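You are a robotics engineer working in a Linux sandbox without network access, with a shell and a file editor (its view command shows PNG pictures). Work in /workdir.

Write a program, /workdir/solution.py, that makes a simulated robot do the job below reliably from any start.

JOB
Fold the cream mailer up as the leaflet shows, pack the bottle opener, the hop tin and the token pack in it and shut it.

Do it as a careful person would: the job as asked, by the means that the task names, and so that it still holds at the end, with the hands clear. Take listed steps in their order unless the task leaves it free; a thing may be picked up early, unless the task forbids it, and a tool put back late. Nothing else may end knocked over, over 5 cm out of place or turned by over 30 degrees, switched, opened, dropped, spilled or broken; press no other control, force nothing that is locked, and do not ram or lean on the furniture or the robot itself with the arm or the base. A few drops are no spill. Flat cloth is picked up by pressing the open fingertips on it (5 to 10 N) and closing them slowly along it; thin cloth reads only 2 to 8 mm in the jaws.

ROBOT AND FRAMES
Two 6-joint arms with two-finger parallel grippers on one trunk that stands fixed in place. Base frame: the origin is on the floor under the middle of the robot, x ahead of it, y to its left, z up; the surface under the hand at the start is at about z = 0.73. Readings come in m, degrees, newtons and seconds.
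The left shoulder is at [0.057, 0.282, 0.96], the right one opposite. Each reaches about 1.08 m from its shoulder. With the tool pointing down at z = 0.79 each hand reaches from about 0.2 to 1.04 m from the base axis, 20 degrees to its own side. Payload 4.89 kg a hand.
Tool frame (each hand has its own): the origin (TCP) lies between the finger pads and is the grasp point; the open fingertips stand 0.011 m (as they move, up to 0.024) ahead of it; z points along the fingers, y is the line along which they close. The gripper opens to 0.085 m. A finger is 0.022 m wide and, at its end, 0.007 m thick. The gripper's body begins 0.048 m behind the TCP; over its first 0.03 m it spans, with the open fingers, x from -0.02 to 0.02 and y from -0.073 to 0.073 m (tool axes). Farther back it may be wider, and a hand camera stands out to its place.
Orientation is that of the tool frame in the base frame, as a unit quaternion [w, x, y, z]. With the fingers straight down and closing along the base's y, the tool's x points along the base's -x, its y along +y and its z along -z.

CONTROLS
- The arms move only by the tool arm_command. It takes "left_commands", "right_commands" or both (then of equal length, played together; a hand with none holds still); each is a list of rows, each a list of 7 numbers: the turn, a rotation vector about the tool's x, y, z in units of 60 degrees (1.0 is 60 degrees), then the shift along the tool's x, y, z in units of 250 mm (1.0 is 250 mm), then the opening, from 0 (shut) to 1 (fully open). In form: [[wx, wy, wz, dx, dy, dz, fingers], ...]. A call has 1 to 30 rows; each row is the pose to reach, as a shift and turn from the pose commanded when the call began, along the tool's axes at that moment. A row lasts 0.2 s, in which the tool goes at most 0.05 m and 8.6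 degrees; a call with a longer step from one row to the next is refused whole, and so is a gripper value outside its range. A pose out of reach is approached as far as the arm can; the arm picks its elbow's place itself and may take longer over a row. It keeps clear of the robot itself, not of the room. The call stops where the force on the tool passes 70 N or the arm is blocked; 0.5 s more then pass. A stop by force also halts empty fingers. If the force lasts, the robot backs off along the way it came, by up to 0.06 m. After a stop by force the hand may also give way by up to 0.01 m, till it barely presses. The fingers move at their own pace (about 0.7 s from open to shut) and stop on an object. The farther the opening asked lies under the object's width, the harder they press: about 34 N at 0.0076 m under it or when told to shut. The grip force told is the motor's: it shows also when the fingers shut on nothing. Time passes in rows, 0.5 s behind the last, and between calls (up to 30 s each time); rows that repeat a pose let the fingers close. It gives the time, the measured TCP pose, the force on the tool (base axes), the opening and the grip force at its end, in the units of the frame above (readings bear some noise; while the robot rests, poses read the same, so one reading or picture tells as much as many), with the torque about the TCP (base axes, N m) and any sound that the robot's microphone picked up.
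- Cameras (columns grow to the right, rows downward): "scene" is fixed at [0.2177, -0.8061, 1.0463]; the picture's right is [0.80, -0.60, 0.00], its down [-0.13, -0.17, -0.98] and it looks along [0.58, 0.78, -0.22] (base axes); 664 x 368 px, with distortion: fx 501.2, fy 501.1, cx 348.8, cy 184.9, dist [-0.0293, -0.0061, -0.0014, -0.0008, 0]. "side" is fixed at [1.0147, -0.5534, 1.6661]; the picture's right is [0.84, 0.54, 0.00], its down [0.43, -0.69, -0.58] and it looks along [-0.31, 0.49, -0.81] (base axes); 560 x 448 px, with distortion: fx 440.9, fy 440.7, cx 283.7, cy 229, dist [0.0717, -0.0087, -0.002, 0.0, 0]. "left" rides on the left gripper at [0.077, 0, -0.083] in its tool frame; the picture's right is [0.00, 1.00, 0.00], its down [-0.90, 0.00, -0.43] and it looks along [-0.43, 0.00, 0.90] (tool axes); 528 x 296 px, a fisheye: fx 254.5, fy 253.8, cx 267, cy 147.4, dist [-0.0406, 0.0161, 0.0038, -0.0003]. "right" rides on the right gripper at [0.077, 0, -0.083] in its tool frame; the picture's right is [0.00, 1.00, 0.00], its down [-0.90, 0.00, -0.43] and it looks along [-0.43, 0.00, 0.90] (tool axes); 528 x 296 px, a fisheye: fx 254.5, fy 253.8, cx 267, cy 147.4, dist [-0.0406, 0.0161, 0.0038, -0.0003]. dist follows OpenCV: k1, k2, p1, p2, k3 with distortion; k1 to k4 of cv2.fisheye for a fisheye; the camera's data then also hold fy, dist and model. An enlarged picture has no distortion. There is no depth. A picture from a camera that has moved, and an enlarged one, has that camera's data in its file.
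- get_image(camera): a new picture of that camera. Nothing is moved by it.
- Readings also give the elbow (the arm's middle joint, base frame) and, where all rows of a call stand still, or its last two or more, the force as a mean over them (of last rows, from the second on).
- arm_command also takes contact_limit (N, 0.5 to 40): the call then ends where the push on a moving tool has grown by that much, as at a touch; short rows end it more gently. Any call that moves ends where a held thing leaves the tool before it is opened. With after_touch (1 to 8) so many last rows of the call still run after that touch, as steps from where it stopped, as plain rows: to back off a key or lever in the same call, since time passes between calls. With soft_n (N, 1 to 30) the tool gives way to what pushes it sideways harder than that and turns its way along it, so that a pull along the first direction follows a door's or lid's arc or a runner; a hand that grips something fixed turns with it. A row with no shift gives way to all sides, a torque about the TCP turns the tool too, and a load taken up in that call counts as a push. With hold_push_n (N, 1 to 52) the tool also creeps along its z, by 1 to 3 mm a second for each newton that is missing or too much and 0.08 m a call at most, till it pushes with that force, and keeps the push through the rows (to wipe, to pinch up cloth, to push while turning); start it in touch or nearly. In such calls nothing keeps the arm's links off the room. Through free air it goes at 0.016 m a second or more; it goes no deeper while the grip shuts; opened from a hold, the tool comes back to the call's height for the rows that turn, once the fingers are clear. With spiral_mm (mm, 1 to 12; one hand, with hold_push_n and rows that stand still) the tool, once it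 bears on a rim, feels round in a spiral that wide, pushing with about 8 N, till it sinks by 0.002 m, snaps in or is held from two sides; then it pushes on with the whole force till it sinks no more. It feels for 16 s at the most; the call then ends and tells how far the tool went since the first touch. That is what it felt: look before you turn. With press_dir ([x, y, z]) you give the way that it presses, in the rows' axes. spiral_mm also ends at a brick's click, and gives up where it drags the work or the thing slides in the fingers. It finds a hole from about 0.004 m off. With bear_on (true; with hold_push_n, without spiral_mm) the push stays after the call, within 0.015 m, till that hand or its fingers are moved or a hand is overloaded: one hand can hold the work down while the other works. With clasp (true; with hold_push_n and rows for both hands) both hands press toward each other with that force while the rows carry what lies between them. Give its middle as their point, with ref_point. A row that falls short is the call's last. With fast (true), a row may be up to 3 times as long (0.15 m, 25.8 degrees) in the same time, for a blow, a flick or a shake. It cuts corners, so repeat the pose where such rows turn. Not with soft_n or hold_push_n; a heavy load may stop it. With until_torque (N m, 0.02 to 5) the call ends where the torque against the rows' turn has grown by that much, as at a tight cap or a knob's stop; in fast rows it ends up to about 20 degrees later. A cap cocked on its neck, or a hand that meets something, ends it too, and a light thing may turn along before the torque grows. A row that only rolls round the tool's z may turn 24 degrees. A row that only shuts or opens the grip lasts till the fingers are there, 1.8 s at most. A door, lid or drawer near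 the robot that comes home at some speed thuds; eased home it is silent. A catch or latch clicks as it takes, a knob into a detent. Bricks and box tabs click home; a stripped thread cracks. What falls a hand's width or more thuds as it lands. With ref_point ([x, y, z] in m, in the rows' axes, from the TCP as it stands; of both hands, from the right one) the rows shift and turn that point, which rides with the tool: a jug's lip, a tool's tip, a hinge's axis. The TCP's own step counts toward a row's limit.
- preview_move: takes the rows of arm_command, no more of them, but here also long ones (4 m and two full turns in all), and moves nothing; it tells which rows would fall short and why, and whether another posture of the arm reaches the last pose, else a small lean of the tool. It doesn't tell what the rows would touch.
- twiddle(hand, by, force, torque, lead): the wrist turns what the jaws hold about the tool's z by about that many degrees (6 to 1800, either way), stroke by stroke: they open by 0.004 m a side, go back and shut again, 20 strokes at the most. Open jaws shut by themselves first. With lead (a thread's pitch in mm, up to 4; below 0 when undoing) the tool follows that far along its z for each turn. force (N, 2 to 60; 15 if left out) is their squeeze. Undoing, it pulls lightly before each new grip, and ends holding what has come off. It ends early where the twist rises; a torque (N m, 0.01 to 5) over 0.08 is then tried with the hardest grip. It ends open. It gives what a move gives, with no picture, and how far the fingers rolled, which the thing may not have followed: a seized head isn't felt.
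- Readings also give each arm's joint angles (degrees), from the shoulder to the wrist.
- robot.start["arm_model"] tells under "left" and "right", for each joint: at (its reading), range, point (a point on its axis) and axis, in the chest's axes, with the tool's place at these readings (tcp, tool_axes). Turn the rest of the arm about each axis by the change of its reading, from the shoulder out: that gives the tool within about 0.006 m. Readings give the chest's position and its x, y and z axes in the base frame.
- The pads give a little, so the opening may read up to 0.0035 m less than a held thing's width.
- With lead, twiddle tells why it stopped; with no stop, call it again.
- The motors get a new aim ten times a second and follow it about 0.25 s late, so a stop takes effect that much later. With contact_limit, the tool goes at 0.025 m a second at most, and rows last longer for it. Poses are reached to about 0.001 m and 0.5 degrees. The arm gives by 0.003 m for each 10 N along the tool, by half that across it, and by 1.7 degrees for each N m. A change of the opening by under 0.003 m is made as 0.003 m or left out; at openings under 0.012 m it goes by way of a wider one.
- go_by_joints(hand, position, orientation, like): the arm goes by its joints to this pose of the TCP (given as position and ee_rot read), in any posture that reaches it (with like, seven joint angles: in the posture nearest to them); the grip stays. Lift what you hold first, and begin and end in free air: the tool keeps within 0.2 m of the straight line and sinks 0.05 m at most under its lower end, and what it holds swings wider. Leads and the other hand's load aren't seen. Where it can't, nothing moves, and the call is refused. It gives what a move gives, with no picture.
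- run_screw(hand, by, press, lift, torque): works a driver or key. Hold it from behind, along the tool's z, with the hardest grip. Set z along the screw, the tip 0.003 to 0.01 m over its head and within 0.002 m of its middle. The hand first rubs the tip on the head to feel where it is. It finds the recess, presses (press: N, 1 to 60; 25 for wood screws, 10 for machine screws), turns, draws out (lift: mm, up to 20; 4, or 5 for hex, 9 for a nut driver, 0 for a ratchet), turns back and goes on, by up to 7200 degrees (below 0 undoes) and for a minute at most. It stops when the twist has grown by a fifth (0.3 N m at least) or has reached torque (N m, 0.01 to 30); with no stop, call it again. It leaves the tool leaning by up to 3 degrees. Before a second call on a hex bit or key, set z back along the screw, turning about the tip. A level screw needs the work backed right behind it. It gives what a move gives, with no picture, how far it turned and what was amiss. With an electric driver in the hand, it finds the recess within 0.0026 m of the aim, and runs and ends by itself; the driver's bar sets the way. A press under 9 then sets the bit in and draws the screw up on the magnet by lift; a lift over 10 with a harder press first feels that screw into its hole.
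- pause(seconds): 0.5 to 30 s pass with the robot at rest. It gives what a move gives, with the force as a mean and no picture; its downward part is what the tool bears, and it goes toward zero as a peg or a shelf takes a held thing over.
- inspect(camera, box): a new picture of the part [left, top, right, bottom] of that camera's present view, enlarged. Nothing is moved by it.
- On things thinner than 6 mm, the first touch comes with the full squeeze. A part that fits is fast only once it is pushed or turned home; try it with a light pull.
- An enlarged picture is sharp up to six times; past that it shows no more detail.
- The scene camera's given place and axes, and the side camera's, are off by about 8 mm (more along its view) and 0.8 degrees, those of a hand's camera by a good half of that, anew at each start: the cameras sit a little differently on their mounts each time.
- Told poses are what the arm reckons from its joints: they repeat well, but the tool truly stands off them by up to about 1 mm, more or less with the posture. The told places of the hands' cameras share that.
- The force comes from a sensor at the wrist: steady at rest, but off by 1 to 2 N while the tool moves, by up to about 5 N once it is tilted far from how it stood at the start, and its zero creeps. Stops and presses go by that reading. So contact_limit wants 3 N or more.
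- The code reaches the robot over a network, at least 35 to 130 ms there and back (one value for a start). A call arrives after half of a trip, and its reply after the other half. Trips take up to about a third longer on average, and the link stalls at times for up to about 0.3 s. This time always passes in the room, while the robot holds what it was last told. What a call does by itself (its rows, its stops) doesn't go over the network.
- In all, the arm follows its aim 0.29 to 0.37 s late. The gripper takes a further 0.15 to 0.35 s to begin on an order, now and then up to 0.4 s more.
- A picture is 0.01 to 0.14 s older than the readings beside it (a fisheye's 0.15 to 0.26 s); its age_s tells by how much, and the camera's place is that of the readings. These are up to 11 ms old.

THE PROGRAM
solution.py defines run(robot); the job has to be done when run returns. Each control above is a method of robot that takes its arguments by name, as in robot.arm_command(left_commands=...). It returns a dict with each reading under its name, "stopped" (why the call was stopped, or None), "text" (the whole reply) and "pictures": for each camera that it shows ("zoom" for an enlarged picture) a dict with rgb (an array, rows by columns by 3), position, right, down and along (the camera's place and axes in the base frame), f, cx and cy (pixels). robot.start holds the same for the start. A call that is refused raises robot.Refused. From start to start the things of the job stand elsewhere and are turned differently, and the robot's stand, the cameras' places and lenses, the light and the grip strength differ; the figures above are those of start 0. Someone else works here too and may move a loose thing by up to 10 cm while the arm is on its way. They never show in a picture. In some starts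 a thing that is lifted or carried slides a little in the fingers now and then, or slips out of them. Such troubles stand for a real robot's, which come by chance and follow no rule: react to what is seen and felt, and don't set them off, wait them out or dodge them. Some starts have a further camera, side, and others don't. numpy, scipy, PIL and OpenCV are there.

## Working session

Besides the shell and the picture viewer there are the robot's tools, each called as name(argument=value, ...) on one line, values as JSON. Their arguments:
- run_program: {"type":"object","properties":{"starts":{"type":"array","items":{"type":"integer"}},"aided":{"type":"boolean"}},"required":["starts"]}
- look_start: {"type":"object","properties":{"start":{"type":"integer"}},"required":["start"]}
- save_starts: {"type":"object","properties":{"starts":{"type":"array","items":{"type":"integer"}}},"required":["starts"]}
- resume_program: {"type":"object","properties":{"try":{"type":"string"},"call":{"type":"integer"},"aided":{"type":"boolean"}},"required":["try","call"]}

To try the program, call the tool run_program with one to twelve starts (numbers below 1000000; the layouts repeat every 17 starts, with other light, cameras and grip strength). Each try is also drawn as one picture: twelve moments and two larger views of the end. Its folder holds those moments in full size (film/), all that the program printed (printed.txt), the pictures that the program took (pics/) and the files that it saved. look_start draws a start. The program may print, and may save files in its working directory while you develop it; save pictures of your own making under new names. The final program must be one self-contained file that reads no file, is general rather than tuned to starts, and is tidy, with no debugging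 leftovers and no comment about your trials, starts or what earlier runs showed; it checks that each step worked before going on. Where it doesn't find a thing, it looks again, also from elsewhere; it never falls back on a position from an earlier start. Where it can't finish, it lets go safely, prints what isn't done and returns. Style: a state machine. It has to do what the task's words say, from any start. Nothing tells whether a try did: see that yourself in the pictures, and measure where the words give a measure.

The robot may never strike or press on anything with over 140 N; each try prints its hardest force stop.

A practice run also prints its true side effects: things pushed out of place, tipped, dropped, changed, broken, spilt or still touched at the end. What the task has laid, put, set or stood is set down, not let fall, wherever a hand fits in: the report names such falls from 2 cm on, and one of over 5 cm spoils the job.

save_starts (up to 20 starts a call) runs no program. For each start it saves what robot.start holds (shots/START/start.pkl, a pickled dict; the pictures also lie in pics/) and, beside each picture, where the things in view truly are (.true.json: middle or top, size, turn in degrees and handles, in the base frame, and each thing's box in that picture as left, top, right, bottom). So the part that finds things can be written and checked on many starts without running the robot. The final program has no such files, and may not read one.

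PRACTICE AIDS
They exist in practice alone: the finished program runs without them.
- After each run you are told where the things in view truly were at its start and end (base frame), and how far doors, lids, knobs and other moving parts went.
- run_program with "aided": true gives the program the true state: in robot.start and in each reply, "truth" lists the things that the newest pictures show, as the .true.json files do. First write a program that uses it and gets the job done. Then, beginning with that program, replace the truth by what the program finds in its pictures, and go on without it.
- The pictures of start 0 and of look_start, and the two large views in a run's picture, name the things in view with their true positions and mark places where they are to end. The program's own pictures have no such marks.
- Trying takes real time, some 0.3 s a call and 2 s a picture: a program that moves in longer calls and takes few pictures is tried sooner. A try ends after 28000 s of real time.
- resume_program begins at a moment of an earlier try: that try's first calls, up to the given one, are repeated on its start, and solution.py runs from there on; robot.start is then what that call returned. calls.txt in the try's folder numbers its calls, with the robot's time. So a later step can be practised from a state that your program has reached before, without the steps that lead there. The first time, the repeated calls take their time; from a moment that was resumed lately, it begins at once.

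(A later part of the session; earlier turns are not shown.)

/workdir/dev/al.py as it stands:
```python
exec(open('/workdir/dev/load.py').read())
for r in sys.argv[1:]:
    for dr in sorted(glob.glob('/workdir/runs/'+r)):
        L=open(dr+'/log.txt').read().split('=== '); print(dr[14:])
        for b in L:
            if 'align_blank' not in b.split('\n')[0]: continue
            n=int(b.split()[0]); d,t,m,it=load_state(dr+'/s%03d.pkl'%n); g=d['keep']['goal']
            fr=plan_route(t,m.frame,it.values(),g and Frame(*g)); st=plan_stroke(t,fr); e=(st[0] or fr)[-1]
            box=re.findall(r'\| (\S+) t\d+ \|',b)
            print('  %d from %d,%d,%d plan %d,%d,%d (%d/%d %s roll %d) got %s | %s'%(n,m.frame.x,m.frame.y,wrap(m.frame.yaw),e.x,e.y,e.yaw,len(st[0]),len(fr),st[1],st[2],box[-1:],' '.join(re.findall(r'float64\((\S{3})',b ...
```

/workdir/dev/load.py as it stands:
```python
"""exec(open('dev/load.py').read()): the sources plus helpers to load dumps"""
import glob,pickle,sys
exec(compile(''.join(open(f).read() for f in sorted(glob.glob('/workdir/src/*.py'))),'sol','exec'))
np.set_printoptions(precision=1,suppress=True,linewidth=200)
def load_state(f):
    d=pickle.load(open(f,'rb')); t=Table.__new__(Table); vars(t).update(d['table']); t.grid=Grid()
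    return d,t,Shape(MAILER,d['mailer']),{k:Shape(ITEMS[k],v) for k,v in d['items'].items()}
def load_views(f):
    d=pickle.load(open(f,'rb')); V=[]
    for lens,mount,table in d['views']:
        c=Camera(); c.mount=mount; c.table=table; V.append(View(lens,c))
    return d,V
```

run_program(starts=[350,353,354,355,356,357,361], aided=true)

```text
start 350: the program ran to its end; ended at 111 s after 64 calls; force stops 0; side effects: none; picture: runs/051_start350/film.png
truly, at the start (base frame, m): cream mailer middle [0.541, 0.013, 0.731], turned -143.0 degrees; bottle opener middle [0.64, 0.315, 0.739], turned 101.0 degrees; cream mailer inside top [0.544, 0.01, 0.733], turned -143.0 degrees; hop tin middle [0.412, 0.289, 0.739], turned 101.0 degrees; token pack middle [0.595, -0.328, 0.739], turned 28.0 degrees; cream mailer right lid wing middle [0.562, -0.205, 0.731], turned to 0.0 degrees (shut 90.0, open 0.0); cream mailer tuck flap middle [0.706, -0.204, 0.731], turned to -0.0 degrees (shut 90.0, open 0.0); cream mailer lid middle [0.653, -0.134, 0.731], turned to -0.0 degrees (shut 90.0, open 0.0); cream mailer right back ear middle [0.496, -0.137, 0.731], turned to 0.0 degrees (shut 90.0, open 0.0); cream mailer back wall middle [0.598, -0.061, 0.731], turned to -0.0 degrees (shut 90.0, open 0.0); cream mailer left lid wing middle [0.746, -0.065, 0.731], turned to 0.0 degrees (shut 90.0, open 0.0); cream mailer right outer wall middle [0.434, -0.069, 0.731], turned to 0.0 degrees (shut 90.0, open 0.0); cream mailer left back ear middle [0.698, 0.017, 0.731], turned to 0.0 degrees (shut 90.0, open 0.0); cream mailer right wall top middle [0.406, -0.09, 0.731], turned to 0.0 degrees (shut 90.0, open 0.0); leaflet middle [0.887, 0.227,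 0.863], turned -91.0 degrees; cream mailer right inner wall middle [0.379, -0.111, 0.731], turned to 0.0 degrees (shut 90.0, open 0.0)
truly, at the end (base frame, m): cream mailer middle [0.45, -0.065, 0.732], turned -89.0 degrees; bottle opener middle [0.655, 0.419, 0.739], turned 101.0 degrees; cream mailer inside top [0.454, -0.065, 0.733], turned -89.0 degrees; hop tin middle [0.412, 0.289, 0.739], turned 101.0 degrees; token pack middle [0.7, -0.431, 0.739], turned 28.0 degrees; cream mailer left front ear middle [0.383, 0.062, 0.761], turned to -0.6 degrees (shut 90.0, open 0.0); cream mailer right front ear middle [0.387, -0.193, 0.761], turned to -0.6 degrees (shut 90.0, open 0.0); cream mailer left wall top middle [0.447, 0.105, 0.732], turned to 0.0 degrees (shut 90.0, open 0.0); cream mailer left outer wall middle [0.448, 0.07, 0.732], turned to 0.0 degrees (shut 90.0, open 0.0); cream mailer left inner wall middle [0.447, 0.139, 0.732], turned to 0.0 degrees (shut 90.0, open 0.0); cream mailer right wall top middle [0.453, -0.235, 0.732], turned to 0.1 degrees (shut 90.0, open 0.0); cream mailer right outer wall middle [0.452, -0.2, 0.732], turned to 0.0 degrees (shut 90.0, open 0.0); cream mailer right inner wall middle [0.454, -0.269, 0.732], turned to 0.0 degrees (shut 90.0, open 0.0); cream mailer front wall middle [0.385, -0.066, 0.763], turned to 83.1 degrees (shut 90.0, open 0.0); cream mailer left back ear middle [0.54, 0.064, 0.732], turned to 0.0 degrees (shut 90.0, open 0.0); cream mailer right back ear middle [0.544, -0.191, 0.732], turned to 0.0 degrees (shut 90.0, open 0.0)
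truly, parts that move: cream mailer right lid wing turns from 90 (shut) to 0 (open) degrees: 0 at the start, 0 to 0 on the way, 0 at the end; cream mailer tuck flap turns from 90 (shut) to 0 (open) degrees: -0 at the start, -0 to -0 on the way, -0 at the end; cream mailer lid turns from 90 (shut) to 0 (open) degrees: -0 at the start, -0 to -0 on the way, -0 at the end; cream mailer right back ear turns from 90 (shut) to 0 (open) degrees: 0 at the start, 0 to 0 on the way, 0 at the end; cream mailer back wall turns from 90 (shut) to 0 (open) degrees: -0 at the start, -0 to -0 on the way, 0 at the end; cream mailer left lid wing turns from 90 (shut) to 0 (open) degrees: 0 at the start, 0 to 0 on the way, 0 at the end; cream mailer right outer wall turns from 90 (shut) to 0 (open) degrees: 0 at the start, 0 to 0 on the way, 0 at the end; cream mailer left back ear turns from 90 (shut) to 0 (open) degrees: 0 at the start, 0 to 0 on the way, 0 at the end

start 353: the program ran to its end; ended at 85 s after 49 calls; force stops 0; side effects: none; picture: runs/051_start353/film.png
truly, at the start (base frame, m): cream mailer middle [0.636, -0.07, 0.731], turned -73.0 degrees; bottle opener middle [0.554, 0.347, 0.739], turned 25.0 degrees; cream mailer inside top [0.64, -0.069, 0.733], turned -73.0 degrees; hop tin middle [0.781, 0.19, 0.739], turned -6.0 degrees; token pack middle [0.689, -0.385, 0.739], turned -135.0 degrees; cream mailer left inner wall middle [0.578, 0.126, 0.731], turned to 0.0 degrees (shut 90.0, open 0.0); cream mailer left wall top middle [0.588, 0.093, 0.731], turned to 0.0 degrees (shut 90.0, open 0.0); cream mailer left outer wall middle [0.598, 0.059, 0.731], turned to 0.0 degrees (shut 90.0, open 0.0); cream mailer left front ear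 middle [0.512, 0.026, 0.731], turned to -0.0 degrees (shut 90.0, open 0.0); cream mailer right inner wall middle [0.694, -0.266, 0.731], turned to 0.0 degrees (shut 90.0, open 0.0); cream mailer right wall top middle [0.685, -0.233, 0.731], turned to 0.0 degrees (shut 90.0, open 0.0); cream mailer right outer wall middle [0.675, -0.199, 0.731], turned to 0.0 degrees (shut 90.0, open 0.0); cream mailer left back ear middle [0.688, 0.078, 0.731], turned to 0.0 degrees (shut 90.0, open 0.0); cream mailer right front ear middle [0.585, -0.218, 0.731], turned to -0.0 degrees (shut 90.0, open 0.0); cream mailer right back ear middle [0.76, -0.166, 0.731], turned to 0.0 degrees (shut 90.0, open 0.0); cream mailer left lid wing middle [0.781, 0.094, 0.731], turned to 0.0 degrees (shut 90.0, open 0.0)
truly, at the end (base frame, m): cream mailer middle [0.546, 0.002, 0.732], turned -91.0 degrees; bottle opener middle [0.73, 0.345, 0.739], turned 25.0 degrees; cream mailer inside top [0.55, 0.002, 0.733], turned -91.0 degrees; hop tin middle [0.781, 0.19, 0.739], turned -6.0 degrees; token pack middle [0.689, -0.385, 0.739], turned -135.0 degrees; cream mailer left front ear middle [0.485, 0.131, 0.762], turned to -0.6 degrees (shut 90.0, open 0.0); cream mailer right front ear middle [0.478, -0.123, 0.762], turned to -0.6 degrees (shut 90.0, open 0.0); cream mailer right wall top middle [0.542, -0.167, 0.732], turned to 0.0 degrees (shut 90.0, open 0.0); cream mailer left wall top middle [0.551, 0.172, 0.732], turned to 0.0 degrees (shut 90.0, open 0.0); cream mailer right outer wall middle [0.543, -0.133, 0.732], turned to 0.0 degrees (shut 90.0, open 0.0); cream mailer right inner wall middle [0.541, -0.202, 0.732], turned to 0.0 degrees (shut 90.0, open 0.0); cream mailer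 left outer wall middle [0.55, 0.137, 0.732], turned to 0.0 degrees (shut 90.0, open 0.0); cream mailer left inner wall middle [0.552, 0.207, 0.732], turned to -0.0 degrees (shut 90.0, open 0.0); cream mailer front wall middle [0.482, 0.004, 0.763], turned to 84.2 degrees (shut 90.0, open 0.0); cream mailer right back ear middle [0.635, -0.127, 0.732], turned to 0.1 degrees (shut 90.0, open 0.0); cream mailer left back ear middle [0.641, 0.127, 0.732], turned to 0.0 degrees (shut 90.0, open 0.0)
truly, parts that move: cream mailer left inner wall turns from 90 (shut) to 0 (open) degrees: 0 at the start, 0 to 0 on the way, -0 at the end; cream mailer left wall top turns from 90 (shut) to 0 (open) degrees: 0 at the start, 0 to 0 on the way, 0 at the end; cream mailer left outer wall turns from 90 (shut) to 0 (open) degrees: 0 at the start, 0 to 0 on the way, 0 at the end; cream mailer left front ear turns from 90 (shut) to 0 (open) degrees: -0 at the start, -13.9 to -0 on the way, -0.6 at the end; cream mailer right inner wall turns from 90 (shut) to 0 (open) degrees: 0 at the start, 0 to 0 on the way, 0 at the end; cream mailer right wall top turns from 90 (shut) to 0 (open) degrees: 0 at the start, 0 to 0 on the way, 0 at the end; cream mailer right outer wall turns from 90 (shut) to 0 (open) degrees: 0 at the start, 0 to 0 on the way, 0 at the end; cream mailer left back ear turns from 90 (shut) to 0 (open) degrees: 0 at the start, 0 to 0 on the way, 0 at the end

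start 354: the program ran to its end; ended at 93 s after 50 calls; force stops 0; side effects: none; picture: runs/051_start354/film.png
truly, at the start (base frame, m): cream mailer middle [0.745, 0.015, 0.731], turned -128.0 degrees; bottle opener middle [0.691, 0.363, 0.739], turned 135.0 degrees; cream mailer inside top [0.748, 0.013, 0.733], turned -128.0 degrees; hop tin middle [0.604, 0.194, 0.739], turned -126.0 degrees; token pack middle [0.815, -0.507, 0.739], turned -147.0 degrees; cream mailer right inner wall middle [0.62, -0.146, 0.731], turned to 0.0 degrees (shut 90.0, open 0.0); cream mailer right wall top middle [0.641, -0.119, 0.731], turned to 0.0 degrees (shut 90.0, open 0.0); cream mailer left front ear middle [0.75, 0.172, 0.731], turned to -0.0 degrees (shut 90.0, open 0.0); cream mailer right back ear middle [0.74, -0.141, 0.731], turned to 0.0 degrees (shut 90.0, open 0.0); cream mailer right outer wall middle [0.663, -0.092, 0.731], turned to 0.0 degrees (shut 90.0, open 0.0); cream mailer right lid wing middle [0.822, -0.189, 0.731], turned to 0.0 degrees (shut 90.0, open 0.0); cream mailer front wall middle [0.671, 0.072, 0.731], turned to 0.0 degrees (shut 90.0, open 0.0); cream mailer left outer wall middle [0.827, 0.122, 0.731], turned to 0.0 degrees (shut 90.0, open 0.0); cream mailer left wall top middle [0.849, 0.15, 0.731], turned to 0.0 degrees (shut 90.0, open 0.0); cream mailer right front ear middle [0.595, -0.03, 0.731], turned to -0.0 degrees (shut 90.0, open 0.0); cream mailer left inner wall middle [0.869, 0.177, 0.731], turned to 0.0 degrees (shut 90.0, open 0.0)
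truly, at the end (base frame, m): cream mailer middle [0.593, -0.072, 0.732], turned -89.0 degrees; bottle opener middle [0.691, 0.363, 0.739], turned 135.0 degrees; cream mailer inside top [0.597, -0.072, 0.733], turned -89.0 degrees; hop tin middle [0.562, 0.39, 0.739], turned -126.0 degrees; token pack middle [0.815, -0.507, 0.739], turned -147.0 degrees; cream mailer right front ear middle [0.531, -0.2, 0.762], turned to -0.5 degrees (shut 90.0, open 0.0); cream mailer left front ear middle [0.525, 0.054, 0.762], turned to -0.5 degrees (shut 90.0, open 0.0); cream mailer left wall top middle [0.589, 0.098, 0.732], turned to -0.0 degrees (shut 90.0, open 0.0); cream mailer right wall top middle [0.597, -0.241, 0.732], turned to 0.0 degrees (shut 90.0, open 0.0); cream mailer left outer wall middle [0.59, 0.063, 0.732], turned to 0.0 degrees (shut 90.0, open 0.0); cream mailer left inner wall middle [0.589, 0.132, 0.732], turned to -0.0 degrees (shut 90.0, open 0.0); cream mailer right outer wall middle [0.596, -0.207, 0.732], turned to 0.1 degrees (shut 90.0, open 0.0); cream mailer right inner wall middle [0.597, -0.276, 0.732], turned to 0.0 degrees (shut 90.0, open 0.0); cream mailer front wall middle [0.528, -0.073, 0.763], turned to 83.9 degrees (shut 90.0, open 0.0); cream mailer left back ear middle [0.682, 0.058, 0.732], turned to 0.0 degrees (shut 90.0, open 0.0); cream mailer right back ear middle [0.687, -0.197, 0.732], turned to 0.0 degrees (shut 90.0, open 0.0)
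truly, parts that move: cream mailer right inner wall turns from 90 (shut) to 0 (open) degrees: 0 at the start, 0 to 0 on the way, 0 at the end; cream mailer right wall top turns from 90 (shut) to 0 (open) degrees: 0 at the start, 0 to 0 on the way, 0 at the end; cream mailer left front ear turns from 90 (shut) to 0 (open) degrees: -0 at the start, -13 to 0.4 on the way, -0.5 at the end; cream mailer right back ear turns from 90 (shut) to 0 (open) degrees: 0 at the start, 0 to 0 on the way, 0 at the end; cream mailer right outer wall turns from 90 (shut) to 0 (open) degrees: 0 at the start, 0 to 0.2 on the way, 0.1 at the end; cream mailer right lid wing turns from 90 (shut) to 0 (open) degrees: 0 at the start, 0 to 0 on the way, 0 at the end; cream mailer front wall turns from 90 (shut) to 0 (open) degrees: 0 at the start, 0 to 141.1 on the way, 83.9 at the end; cream mailer left outer wall turns from 90 (shut) to 0 (open) degrees: 0 at the start, 0 to 0 on the way, 0 at the end

start 355: the program ran to its end; ended at 61 s after 35 calls; force stops 0; side effects: none; picture: runs/051_start355/film.png
truly, at the start (base frame, m): cream mailer middle [0.585, -0.022, 0.731], turned -99.0 degrees; bottle opener middle [0.768, 0.25, 0.739], turned 153.0 degrees; cream mailer inside top [0.589, -0.023, 0.733], turned -99.0 degrees; hop tin middle [0.787, 0.351, 0.739], turned -169.0 degrees; token pack middle [0.737, -0.346, 0.739], turned 63.0 degrees; cream mailer right back ear middle [0.655, -0.163, 0.731], turned to 0.0 degrees (shut 90.0, open 0.0); cream mailer right inner wall middle [0.552, -0.224, 0.731], turned to 0.0 degrees (shut 90.0, open 0.0); cream mailer right wall top middle [0.557, -0.19, 0.731], turned to 0.0 degrees (shut 90.0, open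 0.0); cream mailer right lid wing middle [0.749, -0.167, 0.731], turned to 0.0 degrees (shut 90.0, open 0.0); cream mailer right outer wall middle [0.563, -0.156, 0.731], turned to 0.0 degrees (shut 90.0, open 0.0); cream mailer right front ear middle [0.474, -0.133, 0.731], turned to -0.0 degrees (shut 90.0, open 0.0); cream mailer back wall middle [0.677, -0.038, 0.731], turned to -0.0 degrees (shut 90.0, open 0.0); cream mailer lid middle [0.767, -0.053, 0.731], turned to -0.0 degrees (shut 90.0, open 0.0); cream mailer tuck flap middle [0.854, -0.067, 0.731], turned to -0.0 degrees (shut 90.0, open 0.0); cream mailer left inner wall middle [0.619, 0.179, 0.731], turned to 0.0 degrees (shut 90.0, open 0.0); cream mailer front wall middle [0.494, -0.007, 0.731], turned to 0.0 degrees (shut 90.0, open 0.0)
truly, at the end (base frame, m): cream mailer middle [0.54, 0.0, 0.731], turned -90.0 degrees; bottle opener middle [0.768, 0.25, 0.739], turned 153.0 degrees; cream mailer inside top [0.544, 0.0, 0.733], turned -90.0 degrees; hop tin middle [0.787, 0.351, 0.739], turned -169.0 degrees; token pack middle [0.737, -0.346, 0.739], turned 63.0 degrees; cream mailer right front ear middle [0.476, -0.128, 0.761], turned to -0.6 degrees (shut 90.0, open 0.0); cream mailer left front ear middle [0.473, 0.127, 0.761], turned to -0.6 degrees (shut 90.0, open 0.0); cream mailer left wall top middle [0.538, 0.17, 0.732], turned to 0.0 degrees (shut 90.0, open 0.0); cream mailer right wall top middle [0.541, -0.17, 0.732], turned to 0.0 degrees (shut 90.0, open 0.0); cream mailer right outer wall middle [0.541, -0.135, 0.732], turned to 0.0 degrees (shut 90.0, open 0.0); cream mailer left inner wall middle [0.538, 0.204, 0.732], turned to 0.0 degrees (shut 90.0, open 0.0); cream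 mailer left outer wall middle [0.539, 0.135, 0.732], turned to 0.0 degrees (shut 90.0, open 0.0); cream mailer right inner wall middle [0.542, -0.204, 0.732], turned to -0.0 degrees (shut 90.0, open 0.0); cream mailer front wall middle [0.475, -0.001, 0.763], turned to 83.4 degrees (shut 90.0, open 0.0); cream mailer left back ear middle [0.63, 0.128, 0.732], turned to 0.0 degrees (shut 90.0, open 0.0); cream mailer right back ear middle [0.633, -0.127, 0.732], turned to 0.1 degrees (shut 90.0, open 0.0)
truly, parts that move: cream mailer right back ear turns from 90 (shut) to 0 (open) degrees: 0 at the start, 0 to 0.1 on the way, 0.1 at the end; cream mailer right inner wall turns from 90 (shut) to 0 (open) degrees: 0 at the start, 0 to 0 on the way, -0 at the end; cream mailer right wall top turns from 90 (shut) to 0 (open) degrees: 0 at the start, 0 to 0 on the way, 0 at the end; cream mailer right lid wing turns from 90 (shut) to 0 (open) degrees: 0 at the start, 0 to 0 on the way, 0 at the end; cream mailer right outer wall turns from 90 (shut) to 0 (open) degrees: 0 at the start, 0 to 0 on the way, 0 at the end; cream mailer right front ear turns from 90 (shut) to 0 (open) degrees: -0 at the start, -11.4 to -0 on the way, -0.6 at the end; cream mailer back wall turns from 90 (shut) to 0 (open) degrees: -0 at the start, -0 to 0.1 on the way, 0 at the end; cream mailer lid turns from 90 (shut) to 0 (open) degrees: -0 at the start, -0.1 to -0 on the way, -0.1 at the end

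start 356: the program ran to its end; ended at 92 s after 50 calls; force stops 0; side effects: none; picture: runs/051_start356/film.png
truly, at the start (base frame, m): cream mailer middle [0.673, 0.059, 0.731], turned -61.0 degrees; bottle opener middle [0.698, 0.429, 0.739], turned -13.0 degrees; cream mailer inside top [0.677, 0.061, 0.733], turned -61.0 degrees; hop tin middle [0.848, 0.42, 0.739], turned -122.0 degrees; token pack middle [0.704, -0.313, 0.739], turned 86.0 degrees; cream mailer right front ear middle [0.654, -0.097, 0.731], turned to -0.0 degrees (shut 90.0, open 0.0); cream mailer left inner wall middle [0.575, 0.238, 0.731], turned to 0.0 degrees (shut 90.0, open 0.0); cream mailer front wall middle [0.592, 0.014, 0.731], turned to 0.0 degrees (shut 90.0, open 0.0); cream mailer left wall top middle [0.592, 0.208, 0.731], turned to 0.0 degrees (shut 90.0, open 0.0); cream mailer left back ear middle [0.692, 0.215, 0.731], turned to 0.0 degrees (shut 90.0, open 0.0); cream mailer left outer wall middle [0.608, 0.177, 0.731], turned to 0.0 degrees (shut 90.0, open 0.0); cream mailer left lid wing middle [0.78, 0.249, 0.731], turned to 0.0 degrees (shut 90.0, open 0.0); cream mailer right outer wall middle [0.738, -0.059, 0.731], turned to 0.0 degrees (shut 90.0, open 0.0); cream mailer right wall top middle [0.755, -0.09, 0.731], turned to 0.0 degrees (shut 90.0, open 0.0); cream mailer right inner wall middle [0.771, -0.12, 0.731], turned to 0.0 degrees (shut 90.0, open 0.0); cream mailer left front ear middle [0.532, 0.127, 0.731], turned to -0.0 degrees (shut 90.0, open 0.0)
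truly, at the end (base frame, m): cream mailer middle [0.596, -0.005, 0.732], turned -92.0 degrees; bottle opener middle [0.698, 0.429, 0.739], turned -13.0 degrees; cream mailer inside top [0.6, -0.005, 0.733], turned -92.0 degrees; hop tin middle [0.848, 0.42, 0.739], turned -122.0 degrees; token pack middle [0.759, -0.364, 0.739], turned 87.0 degrees; cream mailer right front ear middle [0.526, -0.13, 0.761], turned to -4.6 degrees (shut 90.0, open 0.0); cream mailer left front ear middle [0.533, 0.124, 0.761], turned to -4.6 degrees (shut 90.0, open 0.0); cream mailer right wall top middle [0.591, -0.175, 0.732], turned to 0.1 degrees (shut 90.0, open 0.0); cream mailer right outer wall middle [0.592, -0.14, 0.731], turned to -0.0 degrees (shut 90.0, open 0.0); cream mailer right inner wall middle [0.59, -0.209, 0.732], turned to 0.0 degrees (shut 90.0, open 0.0); cream mailer left wall top middle [0.601, 0.165, 0.732], turned to 0.0 degrees (shut 90.0, open 0.0); cream mailer left outer wall middle [0.6, 0.13, 0.732], turned to 0.0 degrees (shut 90.0, open 0.0); cream mailer left inner wall middle [0.602, 0.199, 0.732], turned to 0.0 degrees (shut 90.0, open 0.0); cream mailer front wall middle [0.532, -0.003, 0.763], turned to 84.5 degrees (shut 90.0, open 0.0); cream mailer right back ear middle [0.684, -0.135, 0.732], turned to 0.3 degrees (shut 90.0, open 0.0); cream mailer left back ear middle [0.692, 0.12, 0.732], turned to 0.0 degrees (shut 90.0, open 0.0)
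truly, parts that move: cream mailer right front ear turns from 90 (shut) to 0 (open) degrees: -0 at the start, -16.1 to -0 on the way, -4.6 at the end; cream mailer left inner wall turns from 90 (shut) to 0 (open) degrees: 0 at the start, 0 to 0 on the way, 0 at the end; cream mailer front wall turns from 90 (shut) to 0 (open) degrees: 0 at the start, 0 to 142.1 on the way, 84.5 at the end; cream mailer left wall top turns from 90 (shut) to 0 (open) degrees: 0 at the start, 0 to 0 on the way, 0 at the end; cream mailer left back ear turns from 90 (shut) to 0 (open) degrees: 0 at the start, 0 to 0 on the way, 0 at the end; cream mailer left outer wall turns from 90 (shut) to 0 (open) degrees: 0 at the start, 0 to 0.1 on the way, 0 at the end; cream mailer left lid wing turns from 90 (shut) to 0 (open) degrees: 0 at the start, 0 to 0 on the way, 0 at the end; cream mailer right outer wall turns from 90 (shut) to 0 (open) degrees: 0 at the start, 0 to 0 on the way, -0 at the end

start 357: the program ran to its end; ended at 159 s after 86 calls; force stops 0; side effects: none; picture: runs/051_start357/film.png
truly, at the start (base frame, m): cream mailer middle [0.806, -0.091, 0.731], turned 43.0 degrees; bottle opener middle [0.862, 0.229, 0.739], turned -94.0 degrees; cream mailer inside top [0.803, -0.088, 0.733], turned 43.0 degrees; hop tin middle [0.66, 0.359, 0.739], turned -175.0 degrees; token pack middle [0.735, -0.421, 0.739], turned 179.0 degrees; cream mailer left inner wall middle [0.656, -0.229, 0.731], turned to 0.0 degrees (shut 90.0, open 0.0); cream mailer left wall top middle [0.681, -0.206, 0.731], turned to 0.0 degrees (shut 90.0, open 0.0); cream mailer left back ear middle [0.65, -0.11, 0.731], turned to 0.0 degrees (shut 90.0, open 0.0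); cream mailer left outer wall middle [0.707, -0.183, 0.731], turned to 0.0 degrees (shut 90.0, open 0.0); cream mailer left lid wing middle [0.596, -0.033, 0.731], turned to 0.0 degrees (shut 90.0, open 0.0); cream mailer tuck flap middle [0.622, 0.109, 0.731], turned to -0.0 degrees (shut 90.0, open 0.0); cream mailer left front ear middle [0.774, -0.245, 0.731], turned to -0.0 degrees (shut 90.0, open 0.0); cream mailer back wall middle [0.743, -0.023, 0.731], turned to -0.0 degrees (shut 90.0, open 0.0); cream mailer right lid wing middle [0.766, 0.123, 0.731], turned to 0.0 degrees (shut 90.0, open 0.0); cream mailer lid middle [0.681, 0.045, 0.731], turned to -0.0 degrees (shut 90.0, open 0.0); cream mailer front wall middle [0.869, -0.16, 0.731], turned to 0.0 degrees (shut 90.0, open 0.0)
truly, at the end (base frame, m): cream mailer middle [0.595, -0.093, 0.732], turned -89.0 degrees; bottle opener middle [0.862, 0.229, 0.739], turned -94.0 degrees; cream mailer inside top [0.599, -0.093, 0.733], turned -89.0 degrees; hop tin middle [0.66, 0.359, 0.739], turned -175.0 degrees; token pack middle [0.735, -0.421, 0.739], turned 179.0 degrees; cream mailer right front ear middle [0.531, -0.221, 0.761], turned to -0.6 degrees (shut 90.0, open 0.0); cream mailer left front ear middle [0.528, 0.034, 0.761], turned to -0.6 degrees (shut 90.0, open 0.0); cream mailer right wall top middle [0.596, -0.263, 0.732], turned to 0.2 degrees (shut 90.0, open 0.0); cream mailer left wall top middle [0.593, 0.077, 0.732], turned to 0.0 degrees (shut 90.0, open 0.0); cream mailer right outer wall middle [0.596, -0.228, 0.732], turned to 0.0 degrees (shut 90.0, open 0.0); cream mailer right inner wall middle [0.597, -0.297, 0.732], turned to -0.0 degrees (shut 90.0, open 0.0); cream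 mailer left inner wall middle [0.592, 0.111, 0.732], turned to 0.0 degrees (shut 90.0, open 0.0); cream mailer left outer wall middle [0.593, 0.042, 0.732], turned to 0.1 degrees (shut 90.0, open 0.0); cream mailer front wall middle [0.529, -0.093, 0.763], turned to 83.4 degrees (shut 90.0, open 0.0); cream mailer right back ear middle [0.688, -0.219, 0.732], turned to 0.1 degrees (shut 90.0, open 0.0); cream mailer left back ear middle [0.685, 0.036, 0.732], turned to 0.1 degrees (shut 90.0, open 0.0)
truly, parts that move: cream mailer left inner wall turns from 90 (shut) to 0 (open) degrees: 0 at the start, 0 to 0 on the way, 0 at the end; cream mailer left wall top turns from 90 (shut) to 0 (open) degrees: 0 at the start, 0 to 0.1 on the way, 0 at the end; cream mailer left back ear turns from 90 (shut) to 0 (open) degrees: 0 at the start, 0 to 0.2 on the way, 0.1 at the end; cream mailer left outer wall turns from 90 (shut) to 0 (open) degrees: 0 at the start, 0 to 0.2 on the way, 0.1 at the end; cream mailer left lid wing turns from 90 (shut) to 0 (open) degrees: 0 at the start, 0 to 0 on the way, 0 at the end; cream mailer tuck flap turns from 90 (shut) to 0 (open) degrees: -0 at the start, -0 to -0 on the way, 0 at the end; cream mailer left front ear turns from 90 (shut) to 0 (open) degrees: -0 at the start, -11.3 to -0 on the way, -0.6 at the end; cream mailer back wall turns from 90 (shut) to 0 (open) degrees: -0 at the start, -0.1 to 0.1 on the way, 0 at the end

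start 361: the program ran to its end; ended at 145 s after 82 calls; force stops 0; side effects: none; picture: runs/051_start361/film.png
truly, at the start (base frame, m): cream mailer middle [0.79, 0.266, 0.731], turned 152.0 degrees; bottle opener middle [0.807, 0.569, 0.739], turned -4.0 degrees; cream mailer inside top [0.788, 0.263, 0.733], turned 152.0 degrees; hop tin middle [0.845, 0.476, 0.739], turned 173.0 degrees; token pack middle [0.887, -0.203, 0.739], turned 37.0 degrees; cream mailer right inner wall middle [0.609, 0.361, 0.731], turned to 0.0 degrees (shut 90.0, open 0.0); cream mailer tuck flap middle [0.664, 0.025, 0.731], turned to -0.0 degrees (shut 90.0, open 0.0); cream mailer right wall top middle [0.639, 0.345, 0.731], turned to 0.0 degrees (shut 90.0, open 0.0); cream mailer right front ear middle [0.719, 0.407, 0.731], turned to -0.0 degrees (shut 90.0, open 0.0); cream mailer right outer wall middle [0.67, 0.329, 0.731], turned to 0.0 degrees (shut 90.0, open 0.0); cream mailer lid middle [0.704, 0.103, 0.731], turned to -0.0 degrees (shut 90.0, open 0.0); cream mailer left lid wing middle [0.806, 0.049, 0.731], turned to 0.0 degrees (shut 90.0, open 0.0); cream mailer right back ear middle [0.634, 0.244, 0.731], turned to 0.0 degrees (shut 90.0, open 0.0); cream mailer right lid wing middle [0.601, 0.155, 0.731], turned to 0.0 degrees (shut 90.0, open 0.0); cream mailer back wall middle [0.746, 0.184, 0.731], turned to -0.0 degrees (shut 90.0, open 0.0); cream mailer left back ear middle [0.86, 0.126, 0.731], turned to 0.0 degrees (shut 90.0, open 0.0)
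truly, at the end (base frame, m): cream mailer middle [0.645, 0.0, 0.731], turned -92.0 degrees; bottle opener middle [0.807, 0.569, 0.739], turned -4.0 degrees; cream mailer inside top [0.649, 0.0, 0.733], turned -92.0 degrees; hop tin middle [0.845, 0.476, 0.739], turned 173.0 degrees; token pack middle [0.887, -0.361, 0.739], turned 38.0 degrees; cream mailer right front ear middle [0.576, -0.125, 0.761], turned to -0.6 degrees (shut 90.0, open 0.0); cream mailer left front ear middle [0.583, 0.129, 0.761], turned to -0.6 degrees (shut 90.0, open 0.0); cream mailer right wall top middle [0.641, -0.17, 0.732], turned to 0.0 degrees (shut 90.0, open 0.0); cream mailer right outer wall middle [0.642, -0.135, 0.732], turned to 0.0 degrees (shut 90.0, open 0.0); cream mailer right inner wall middle [0.64, -0.204, 0.732], turned to 0.0 degrees (shut 90.0, open 0.0); cream mailer left wall top middle [0.65, 0.17, 0.732], turned to 0.3 degrees (shut 90.0, open 0.0); cream mailer left outer wall middle [0.649, 0.135, 0.732], turned to 0.0 degrees (shut 90.0, open 0.0); cream mailer left inner wall middle [0.651, 0.204, 0.732], turned to -0.0 degrees (shut 90.0, open 0.0); cream mailer front wall middle [0.58, 0.002, 0.763], turned to 83.1 degrees (shut 90.0, open 0.0); cream mailer right back ear middle [0.734, -0.13, 0.732], turned to 0.3 degrees (shut 90.0, open 0.0); cream mailer left back ear middle [0.74, 0.125, 0.732], turned to 0.0 degrees (shut 90.0, open 0.0)
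truly, parts that move: cream mailer right inner wall turns from 90 (shut) to 0 (open) degrees: 0 at the start, 0 to 0 on the way, 0 at the end; cream mailer tuck flap turns from 90 (shut) to 0 (open) degrees: -0 at the start, -0 to -0 on the way, 0 at the end; cream mailer right wall top turns from 90 (shut) to 0 (open) degrees: 0 at the start, 0 to 0.1 on the way, 0 at the end; cream mailer right front ear turns from 90 (shut) to 0 (open) degrees: -0 at the start, -10.1 to -0 on the way, -0.6 at the end; cream mailer right outer wall turns from 90 (shut) to 0 (open) degrees: 0 at the start, 0 to 0 on the way, 0 at the end; cream mailer lid turns from 90 (shut) to 0 (open) degrees: -0 at the start, -0 to -0 on the way, 0 at the end; cream mailer left lid wing turns from 90 (shut) to 0 (open) degrees: 0 at the start, 0 to 0 on the way, 0 at the end; cream mailer right back ear turns from 90 (shut) to 0 (open) degrees: 0 at the start, 0 to 0.4 on the way, 0.3 at the end
clear_away ['token pack']: stopped in row 7 (right hand): the held thing left the tool; the commanded pose is now the measured one
```

```bash
cd /workdir && python3 dev/al.py '051*' 2>&1 | cut -c1-130 | sed 's/{1: //; s/-1: //; s/}//'; cp final_041.py solution.py
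```

```text
051_start350
  40 from 541,12,-52 plan 444,-69,0 (15/15 (-1, 1), (1, -1) roll 0) got ['449,-64,2,1'] | 1.4 1.2
051_start353
  26 from 637,-70,16 plan 536,3,0 (6/6 (-1, 1), (1, -1) roll 0) got ['545,3,2,-2'] | 1.0 1.0
051_start354
  26 from 746,15,-37 plan 586,-76,0 (15/15 (-1, 1), (1, -1) roll 0) got ['592,-71,2,1'] | 1.2 1.0
051_start355
  12 from 584,-21,-9 plan 536,3,0 (3/3 (1, 1), (1, -1) roll 0) got ['538,0,1,0'] | 1.1 1.0
051_start356
  26 from 673,59,28 plan 586,-5,0 (13/13 (-1, 1), (1, -1) roll 0) got ['595,-5,2,-2'] | 1.0 1.3
051_start357
  12 from 804,-90,132 plan 696,-146,86 (12/30 (1, -1), (-1, 1) roll 90) got ['755,-122,2,114'] | 0.5 1.3
  25 from 754,-120,114 plan 695,-146,85 (8/26 (1, -1), (-1, 1) roll 90) got ['738,-105,2,102'] | 1.2 1.2
  37 from 736,-103,101 plan 699,-146,89 (5/23 (1, -1), (-1, 1) roll 90) got ['735,-107,1,101'] | 1.2 1.2
  49 from 733,-105,100 plan 699,-146,88 (5/23 (1, -1), (-1, 1) roll 90) got ['717,-128,2,94'] | 0.5 1.2
  61 from 715,-126,94 plan 586,-91,0 (21/21 (1, 1), (-1, -1) roll 90) got ['593,-92,2,0'] | 1.0 1.2
051_start361
  45 from 789,266,-117 plan 748,54,-88 (15/33 (-1, -1), (1, 1) roll -90) got ['751,56,2,-89'] | 1.1 -0.
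  58 from 750,56,-89 plan 636,0,0 (20/20 (-1, 1), (1, -1) roll 0) got ['644,0,2,-2'] | 0.9 0.6
```

```bash
cd /workdir && ls && wc -l src/* && sed -n 225,330p src/f_job.py
```

```text
__pycache__
build.py
dev
dev_aided_ok
final_041.py
final_045.py
geo.py
m.png
m2.png
m_scene.png
mk.sh
mont.py
pics
runs
shots
solution.py
src
start0
summ.py
t.py
top.py
  212 src/a_geom.py
  372 src/b_vis.py
  105 src/c_rig.py
  102 src/d_plan.py
  122 src/e_moves.py
  600 src/f_job.py
 1513 total
        item = find_item(name, views, self.table.grid, self.open_table(views))
        if item is None:
            raise Setback('it is not in sight')
        self.items[name] = item

    def clear_away(self, name):
        """Moves an item that lies in the way of the folding to a free spot."""
        hand = self.hand_for(name)
        grip = self.pick_up(hand, name)
        item = self.items[name]
        others = [other for other in self.items.values() if other is not item]
        x, y = parking_place(self.table, self.room_needed(), item, others, hand, self.route[-1].y)
        there = shifted(grip, x - item.frame.x, y - item.frame.y)
        del self.items[name]
        self.rig.move({hand: [shifted(grip, z=28), shifted(there, z=28), shifted(there, z=10)]}, step=35)
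        self.set_down(hand, there, 20)
        item.state.update(x=x, y=y)
        self.items[name] = item
        self.spot(hand, name)

    def align_blank(self):
        """Slides and turns the flat blank toward the table's edge, one finger in a notch at each end."""
        frames, notches, roll = plan_stroke(self.table, self.route)
        if len(frames) < 2:
            raise Setback('the fingers cannot get at the blank')

        def upright(hand, place, gap, z):
            return place(notch_finger(notches[hand], roll, gap, z))

        def fingers(places, gap, z):
            return {hand: [leant(hand, upright(hand, place, gap, z + table[hand]), leans[hand]) for place in places]
                    for hand in HAND}

        leans = {hand: max(lean_needed(hand, upright(hand, place, 5, 0), 60) for place in frames) for hand in HAND}
        table = dict.fromkeys(HAND, 0)
        views = self.views_from({hand: upright(hand, frames[0], 5, 110) for hand in HAND})
        self.mailer = track(self.mailer, views, [])
        seen = self.mailer.frame
        if np.hypot(seen.x - frames[0].x, seen.y - frames[0].y) > 8 or abs(wrap(seen.yaw - frames[0].yaw)) > 3:
            raise Setback('the blank has been moved')
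        self.rig.move(fingers([seen], 5, 12))
        self.rig.move(fingers([seen], 5, 3), contact_limit=8)
        self.rig.move(fingers([seen] * 2, 5, -1))
        table = {hand: self.rig.tip_height(hand) for hand in HAND}
        log('   table', table)  # dev
        if max(table.values()) > 2.4:
            raise Setback('a finger came down on the card')
        skim = max(0.5 - 0.1 * self.attempt, 0.2)
        self.rig.move(fingers([seen], 5, skim))
        self.rig.move(fingers([seen] + frames[1:] + frames[-1:], 2, skim), step=8)
        self.folds.update(x=frames[-1].x, y=frames[-1].y, yaw=frames[-1].yaw)
        self.rig.move({hand: fingers(frames[-1:], 4, 3)[hand] + fingers(frames[-1:], 4, 60)[hand] for hand in HAND})

    # States: folding ----------------------------------------------------------------------------

    def raise_front_wall(self):
        """Lifts the overhanging wall from below and bends it well past upright, so that it stays up."""
        seen = self.folds['F']
        self.expect(F=84)
        hold = touching((24, 10, CARD), EZ, aim(0, -28))
        angles = [a for a in (*range(0, 130, 10), 128, 135, 141, 146, 146) if a > seen - 15]
        start = front_wall_finger(angles[0])
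        self.go({1: [shifted(hold, z=60), shifted(hold, z=3)], -1: [shifted(start, -10, 0, 90), shifted(start, -10)]})
        self.rig.bear_down(1, 27)
        self.go({-1: [shifted(start, z=-12)] + [front_wall_finger(a) for a in angles if a <= 30]}, step=10)
        self.go({-1: [front_wall_finger(a) for a in angles if 30 < a <= 120]}, step=6)
        self.go({-1: [front_wall_finger(a) for a in angles if a > 120]}, step=2)
        self.rig.wait(12)
        self.creased.add('F')
        back = [pushing({'F': a}, 'F', -108, -30, aim(22, 20)) for a in (130, 110, 90, 70)]
        self.go({-1: back + [shifted(back[-1], -10, -15, 60)]})
        self.go({1: [shifted(hold, z=100)]})

    def raise_back_wall(self):
        """Tips the blank by its front wall to get a finger under the lid, then bends the back wall over."""
        front, seen = self.folds['F'], self.folds['B']
        self.expect(B=90, eBL=-24, eBR=-24)
        corner_hold = touching((-15, 170, CARD), EZ, aim(0, -30))
        if seen < 25:
            low = touching((260, -62, 2), EZ, UNDER_LID)
            middle_hold = touching((5, 0, CARD), EZ, aim(5, -28))
            self.pinch(1, 25)
            self.slide_box(1, min(self.frame.x, max(595, self.table.edge + 45)), pinching(1, front, 0, 25))
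            self.go({-1: [shifted(aside(-1), 100), shifted(low, 0, -100, 120), shifted(low, 0, -100, 5)]})
            self.go({1: [swung(pinching(1, front - 15, 0, 25), EX, -14, (0, 200, 0))]}, step=30, swing=5)
            self.go({-1: [low]}, step=25)
            self.go({1: [shifted(pinching(1, front - 5, 0, 25), z=1)], -1: [lid_lifter(11)]}, step=25, swing=5)
            self.go({1: [pinching(1, front - 5, 30, 25)]})
            self.go({1: [shifted(pinching(1, front, 30, 25), -10, 0, 60), shifted(middle_hold, z=75),
                         shifted(middle_hold, z=8)]})
            self.rig.bear_down(1, 20)
            self.go({-1: [lid_lifter(a) for a in (*range(15, 91, 5), 80, 70, 60, 50, 40)]})
            self.go({1: [shifted(middle_hold, z=20), shifted(corner_hold, z=20), shifted(corner_hold, z=3)]})
        else:
            self.go({1: [shifted(corner_hold, -30, 30, 120), shifted(corner_hold, z=3)],
                     -1: [aside(-1), shifted(lid_lifter(seen - 12), y=-150), lid_lifter(seen - 12)]})
        self.rig.bear_down(1, 30)
        self.go({-1: [lid_lifter(a) for a in range(50, 101, 10) if a > seen - 12]
                 + [pushing({'B': a}, 'flap', 268, -66, UNDER_LID) for a in (112, 120, 126)]})
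        steep = aim(-10, 15, 90)
        self.go({-1: [pushing({'B': 126}, 'lid', 190, -40, turn(EZ, 25) @ aim(0, 45, 90)),
                      pushing({'B': 126}, 'B', 110, -10, steep)]}, step=30)
        self.go({-1: [pushing({'B': a}, 'B', 110, -10, steep) for a in (134, 140, 145, 150, 154, 158, 160, 160)]})
        self.rig.wait(14)
        self.creased.add('B')
        self.go({-1: [pushing({'B': a}, 'B', 110, -10, steep) for a in (135, 115)] + [tip_at((150, -10, 60), steep)]},
```

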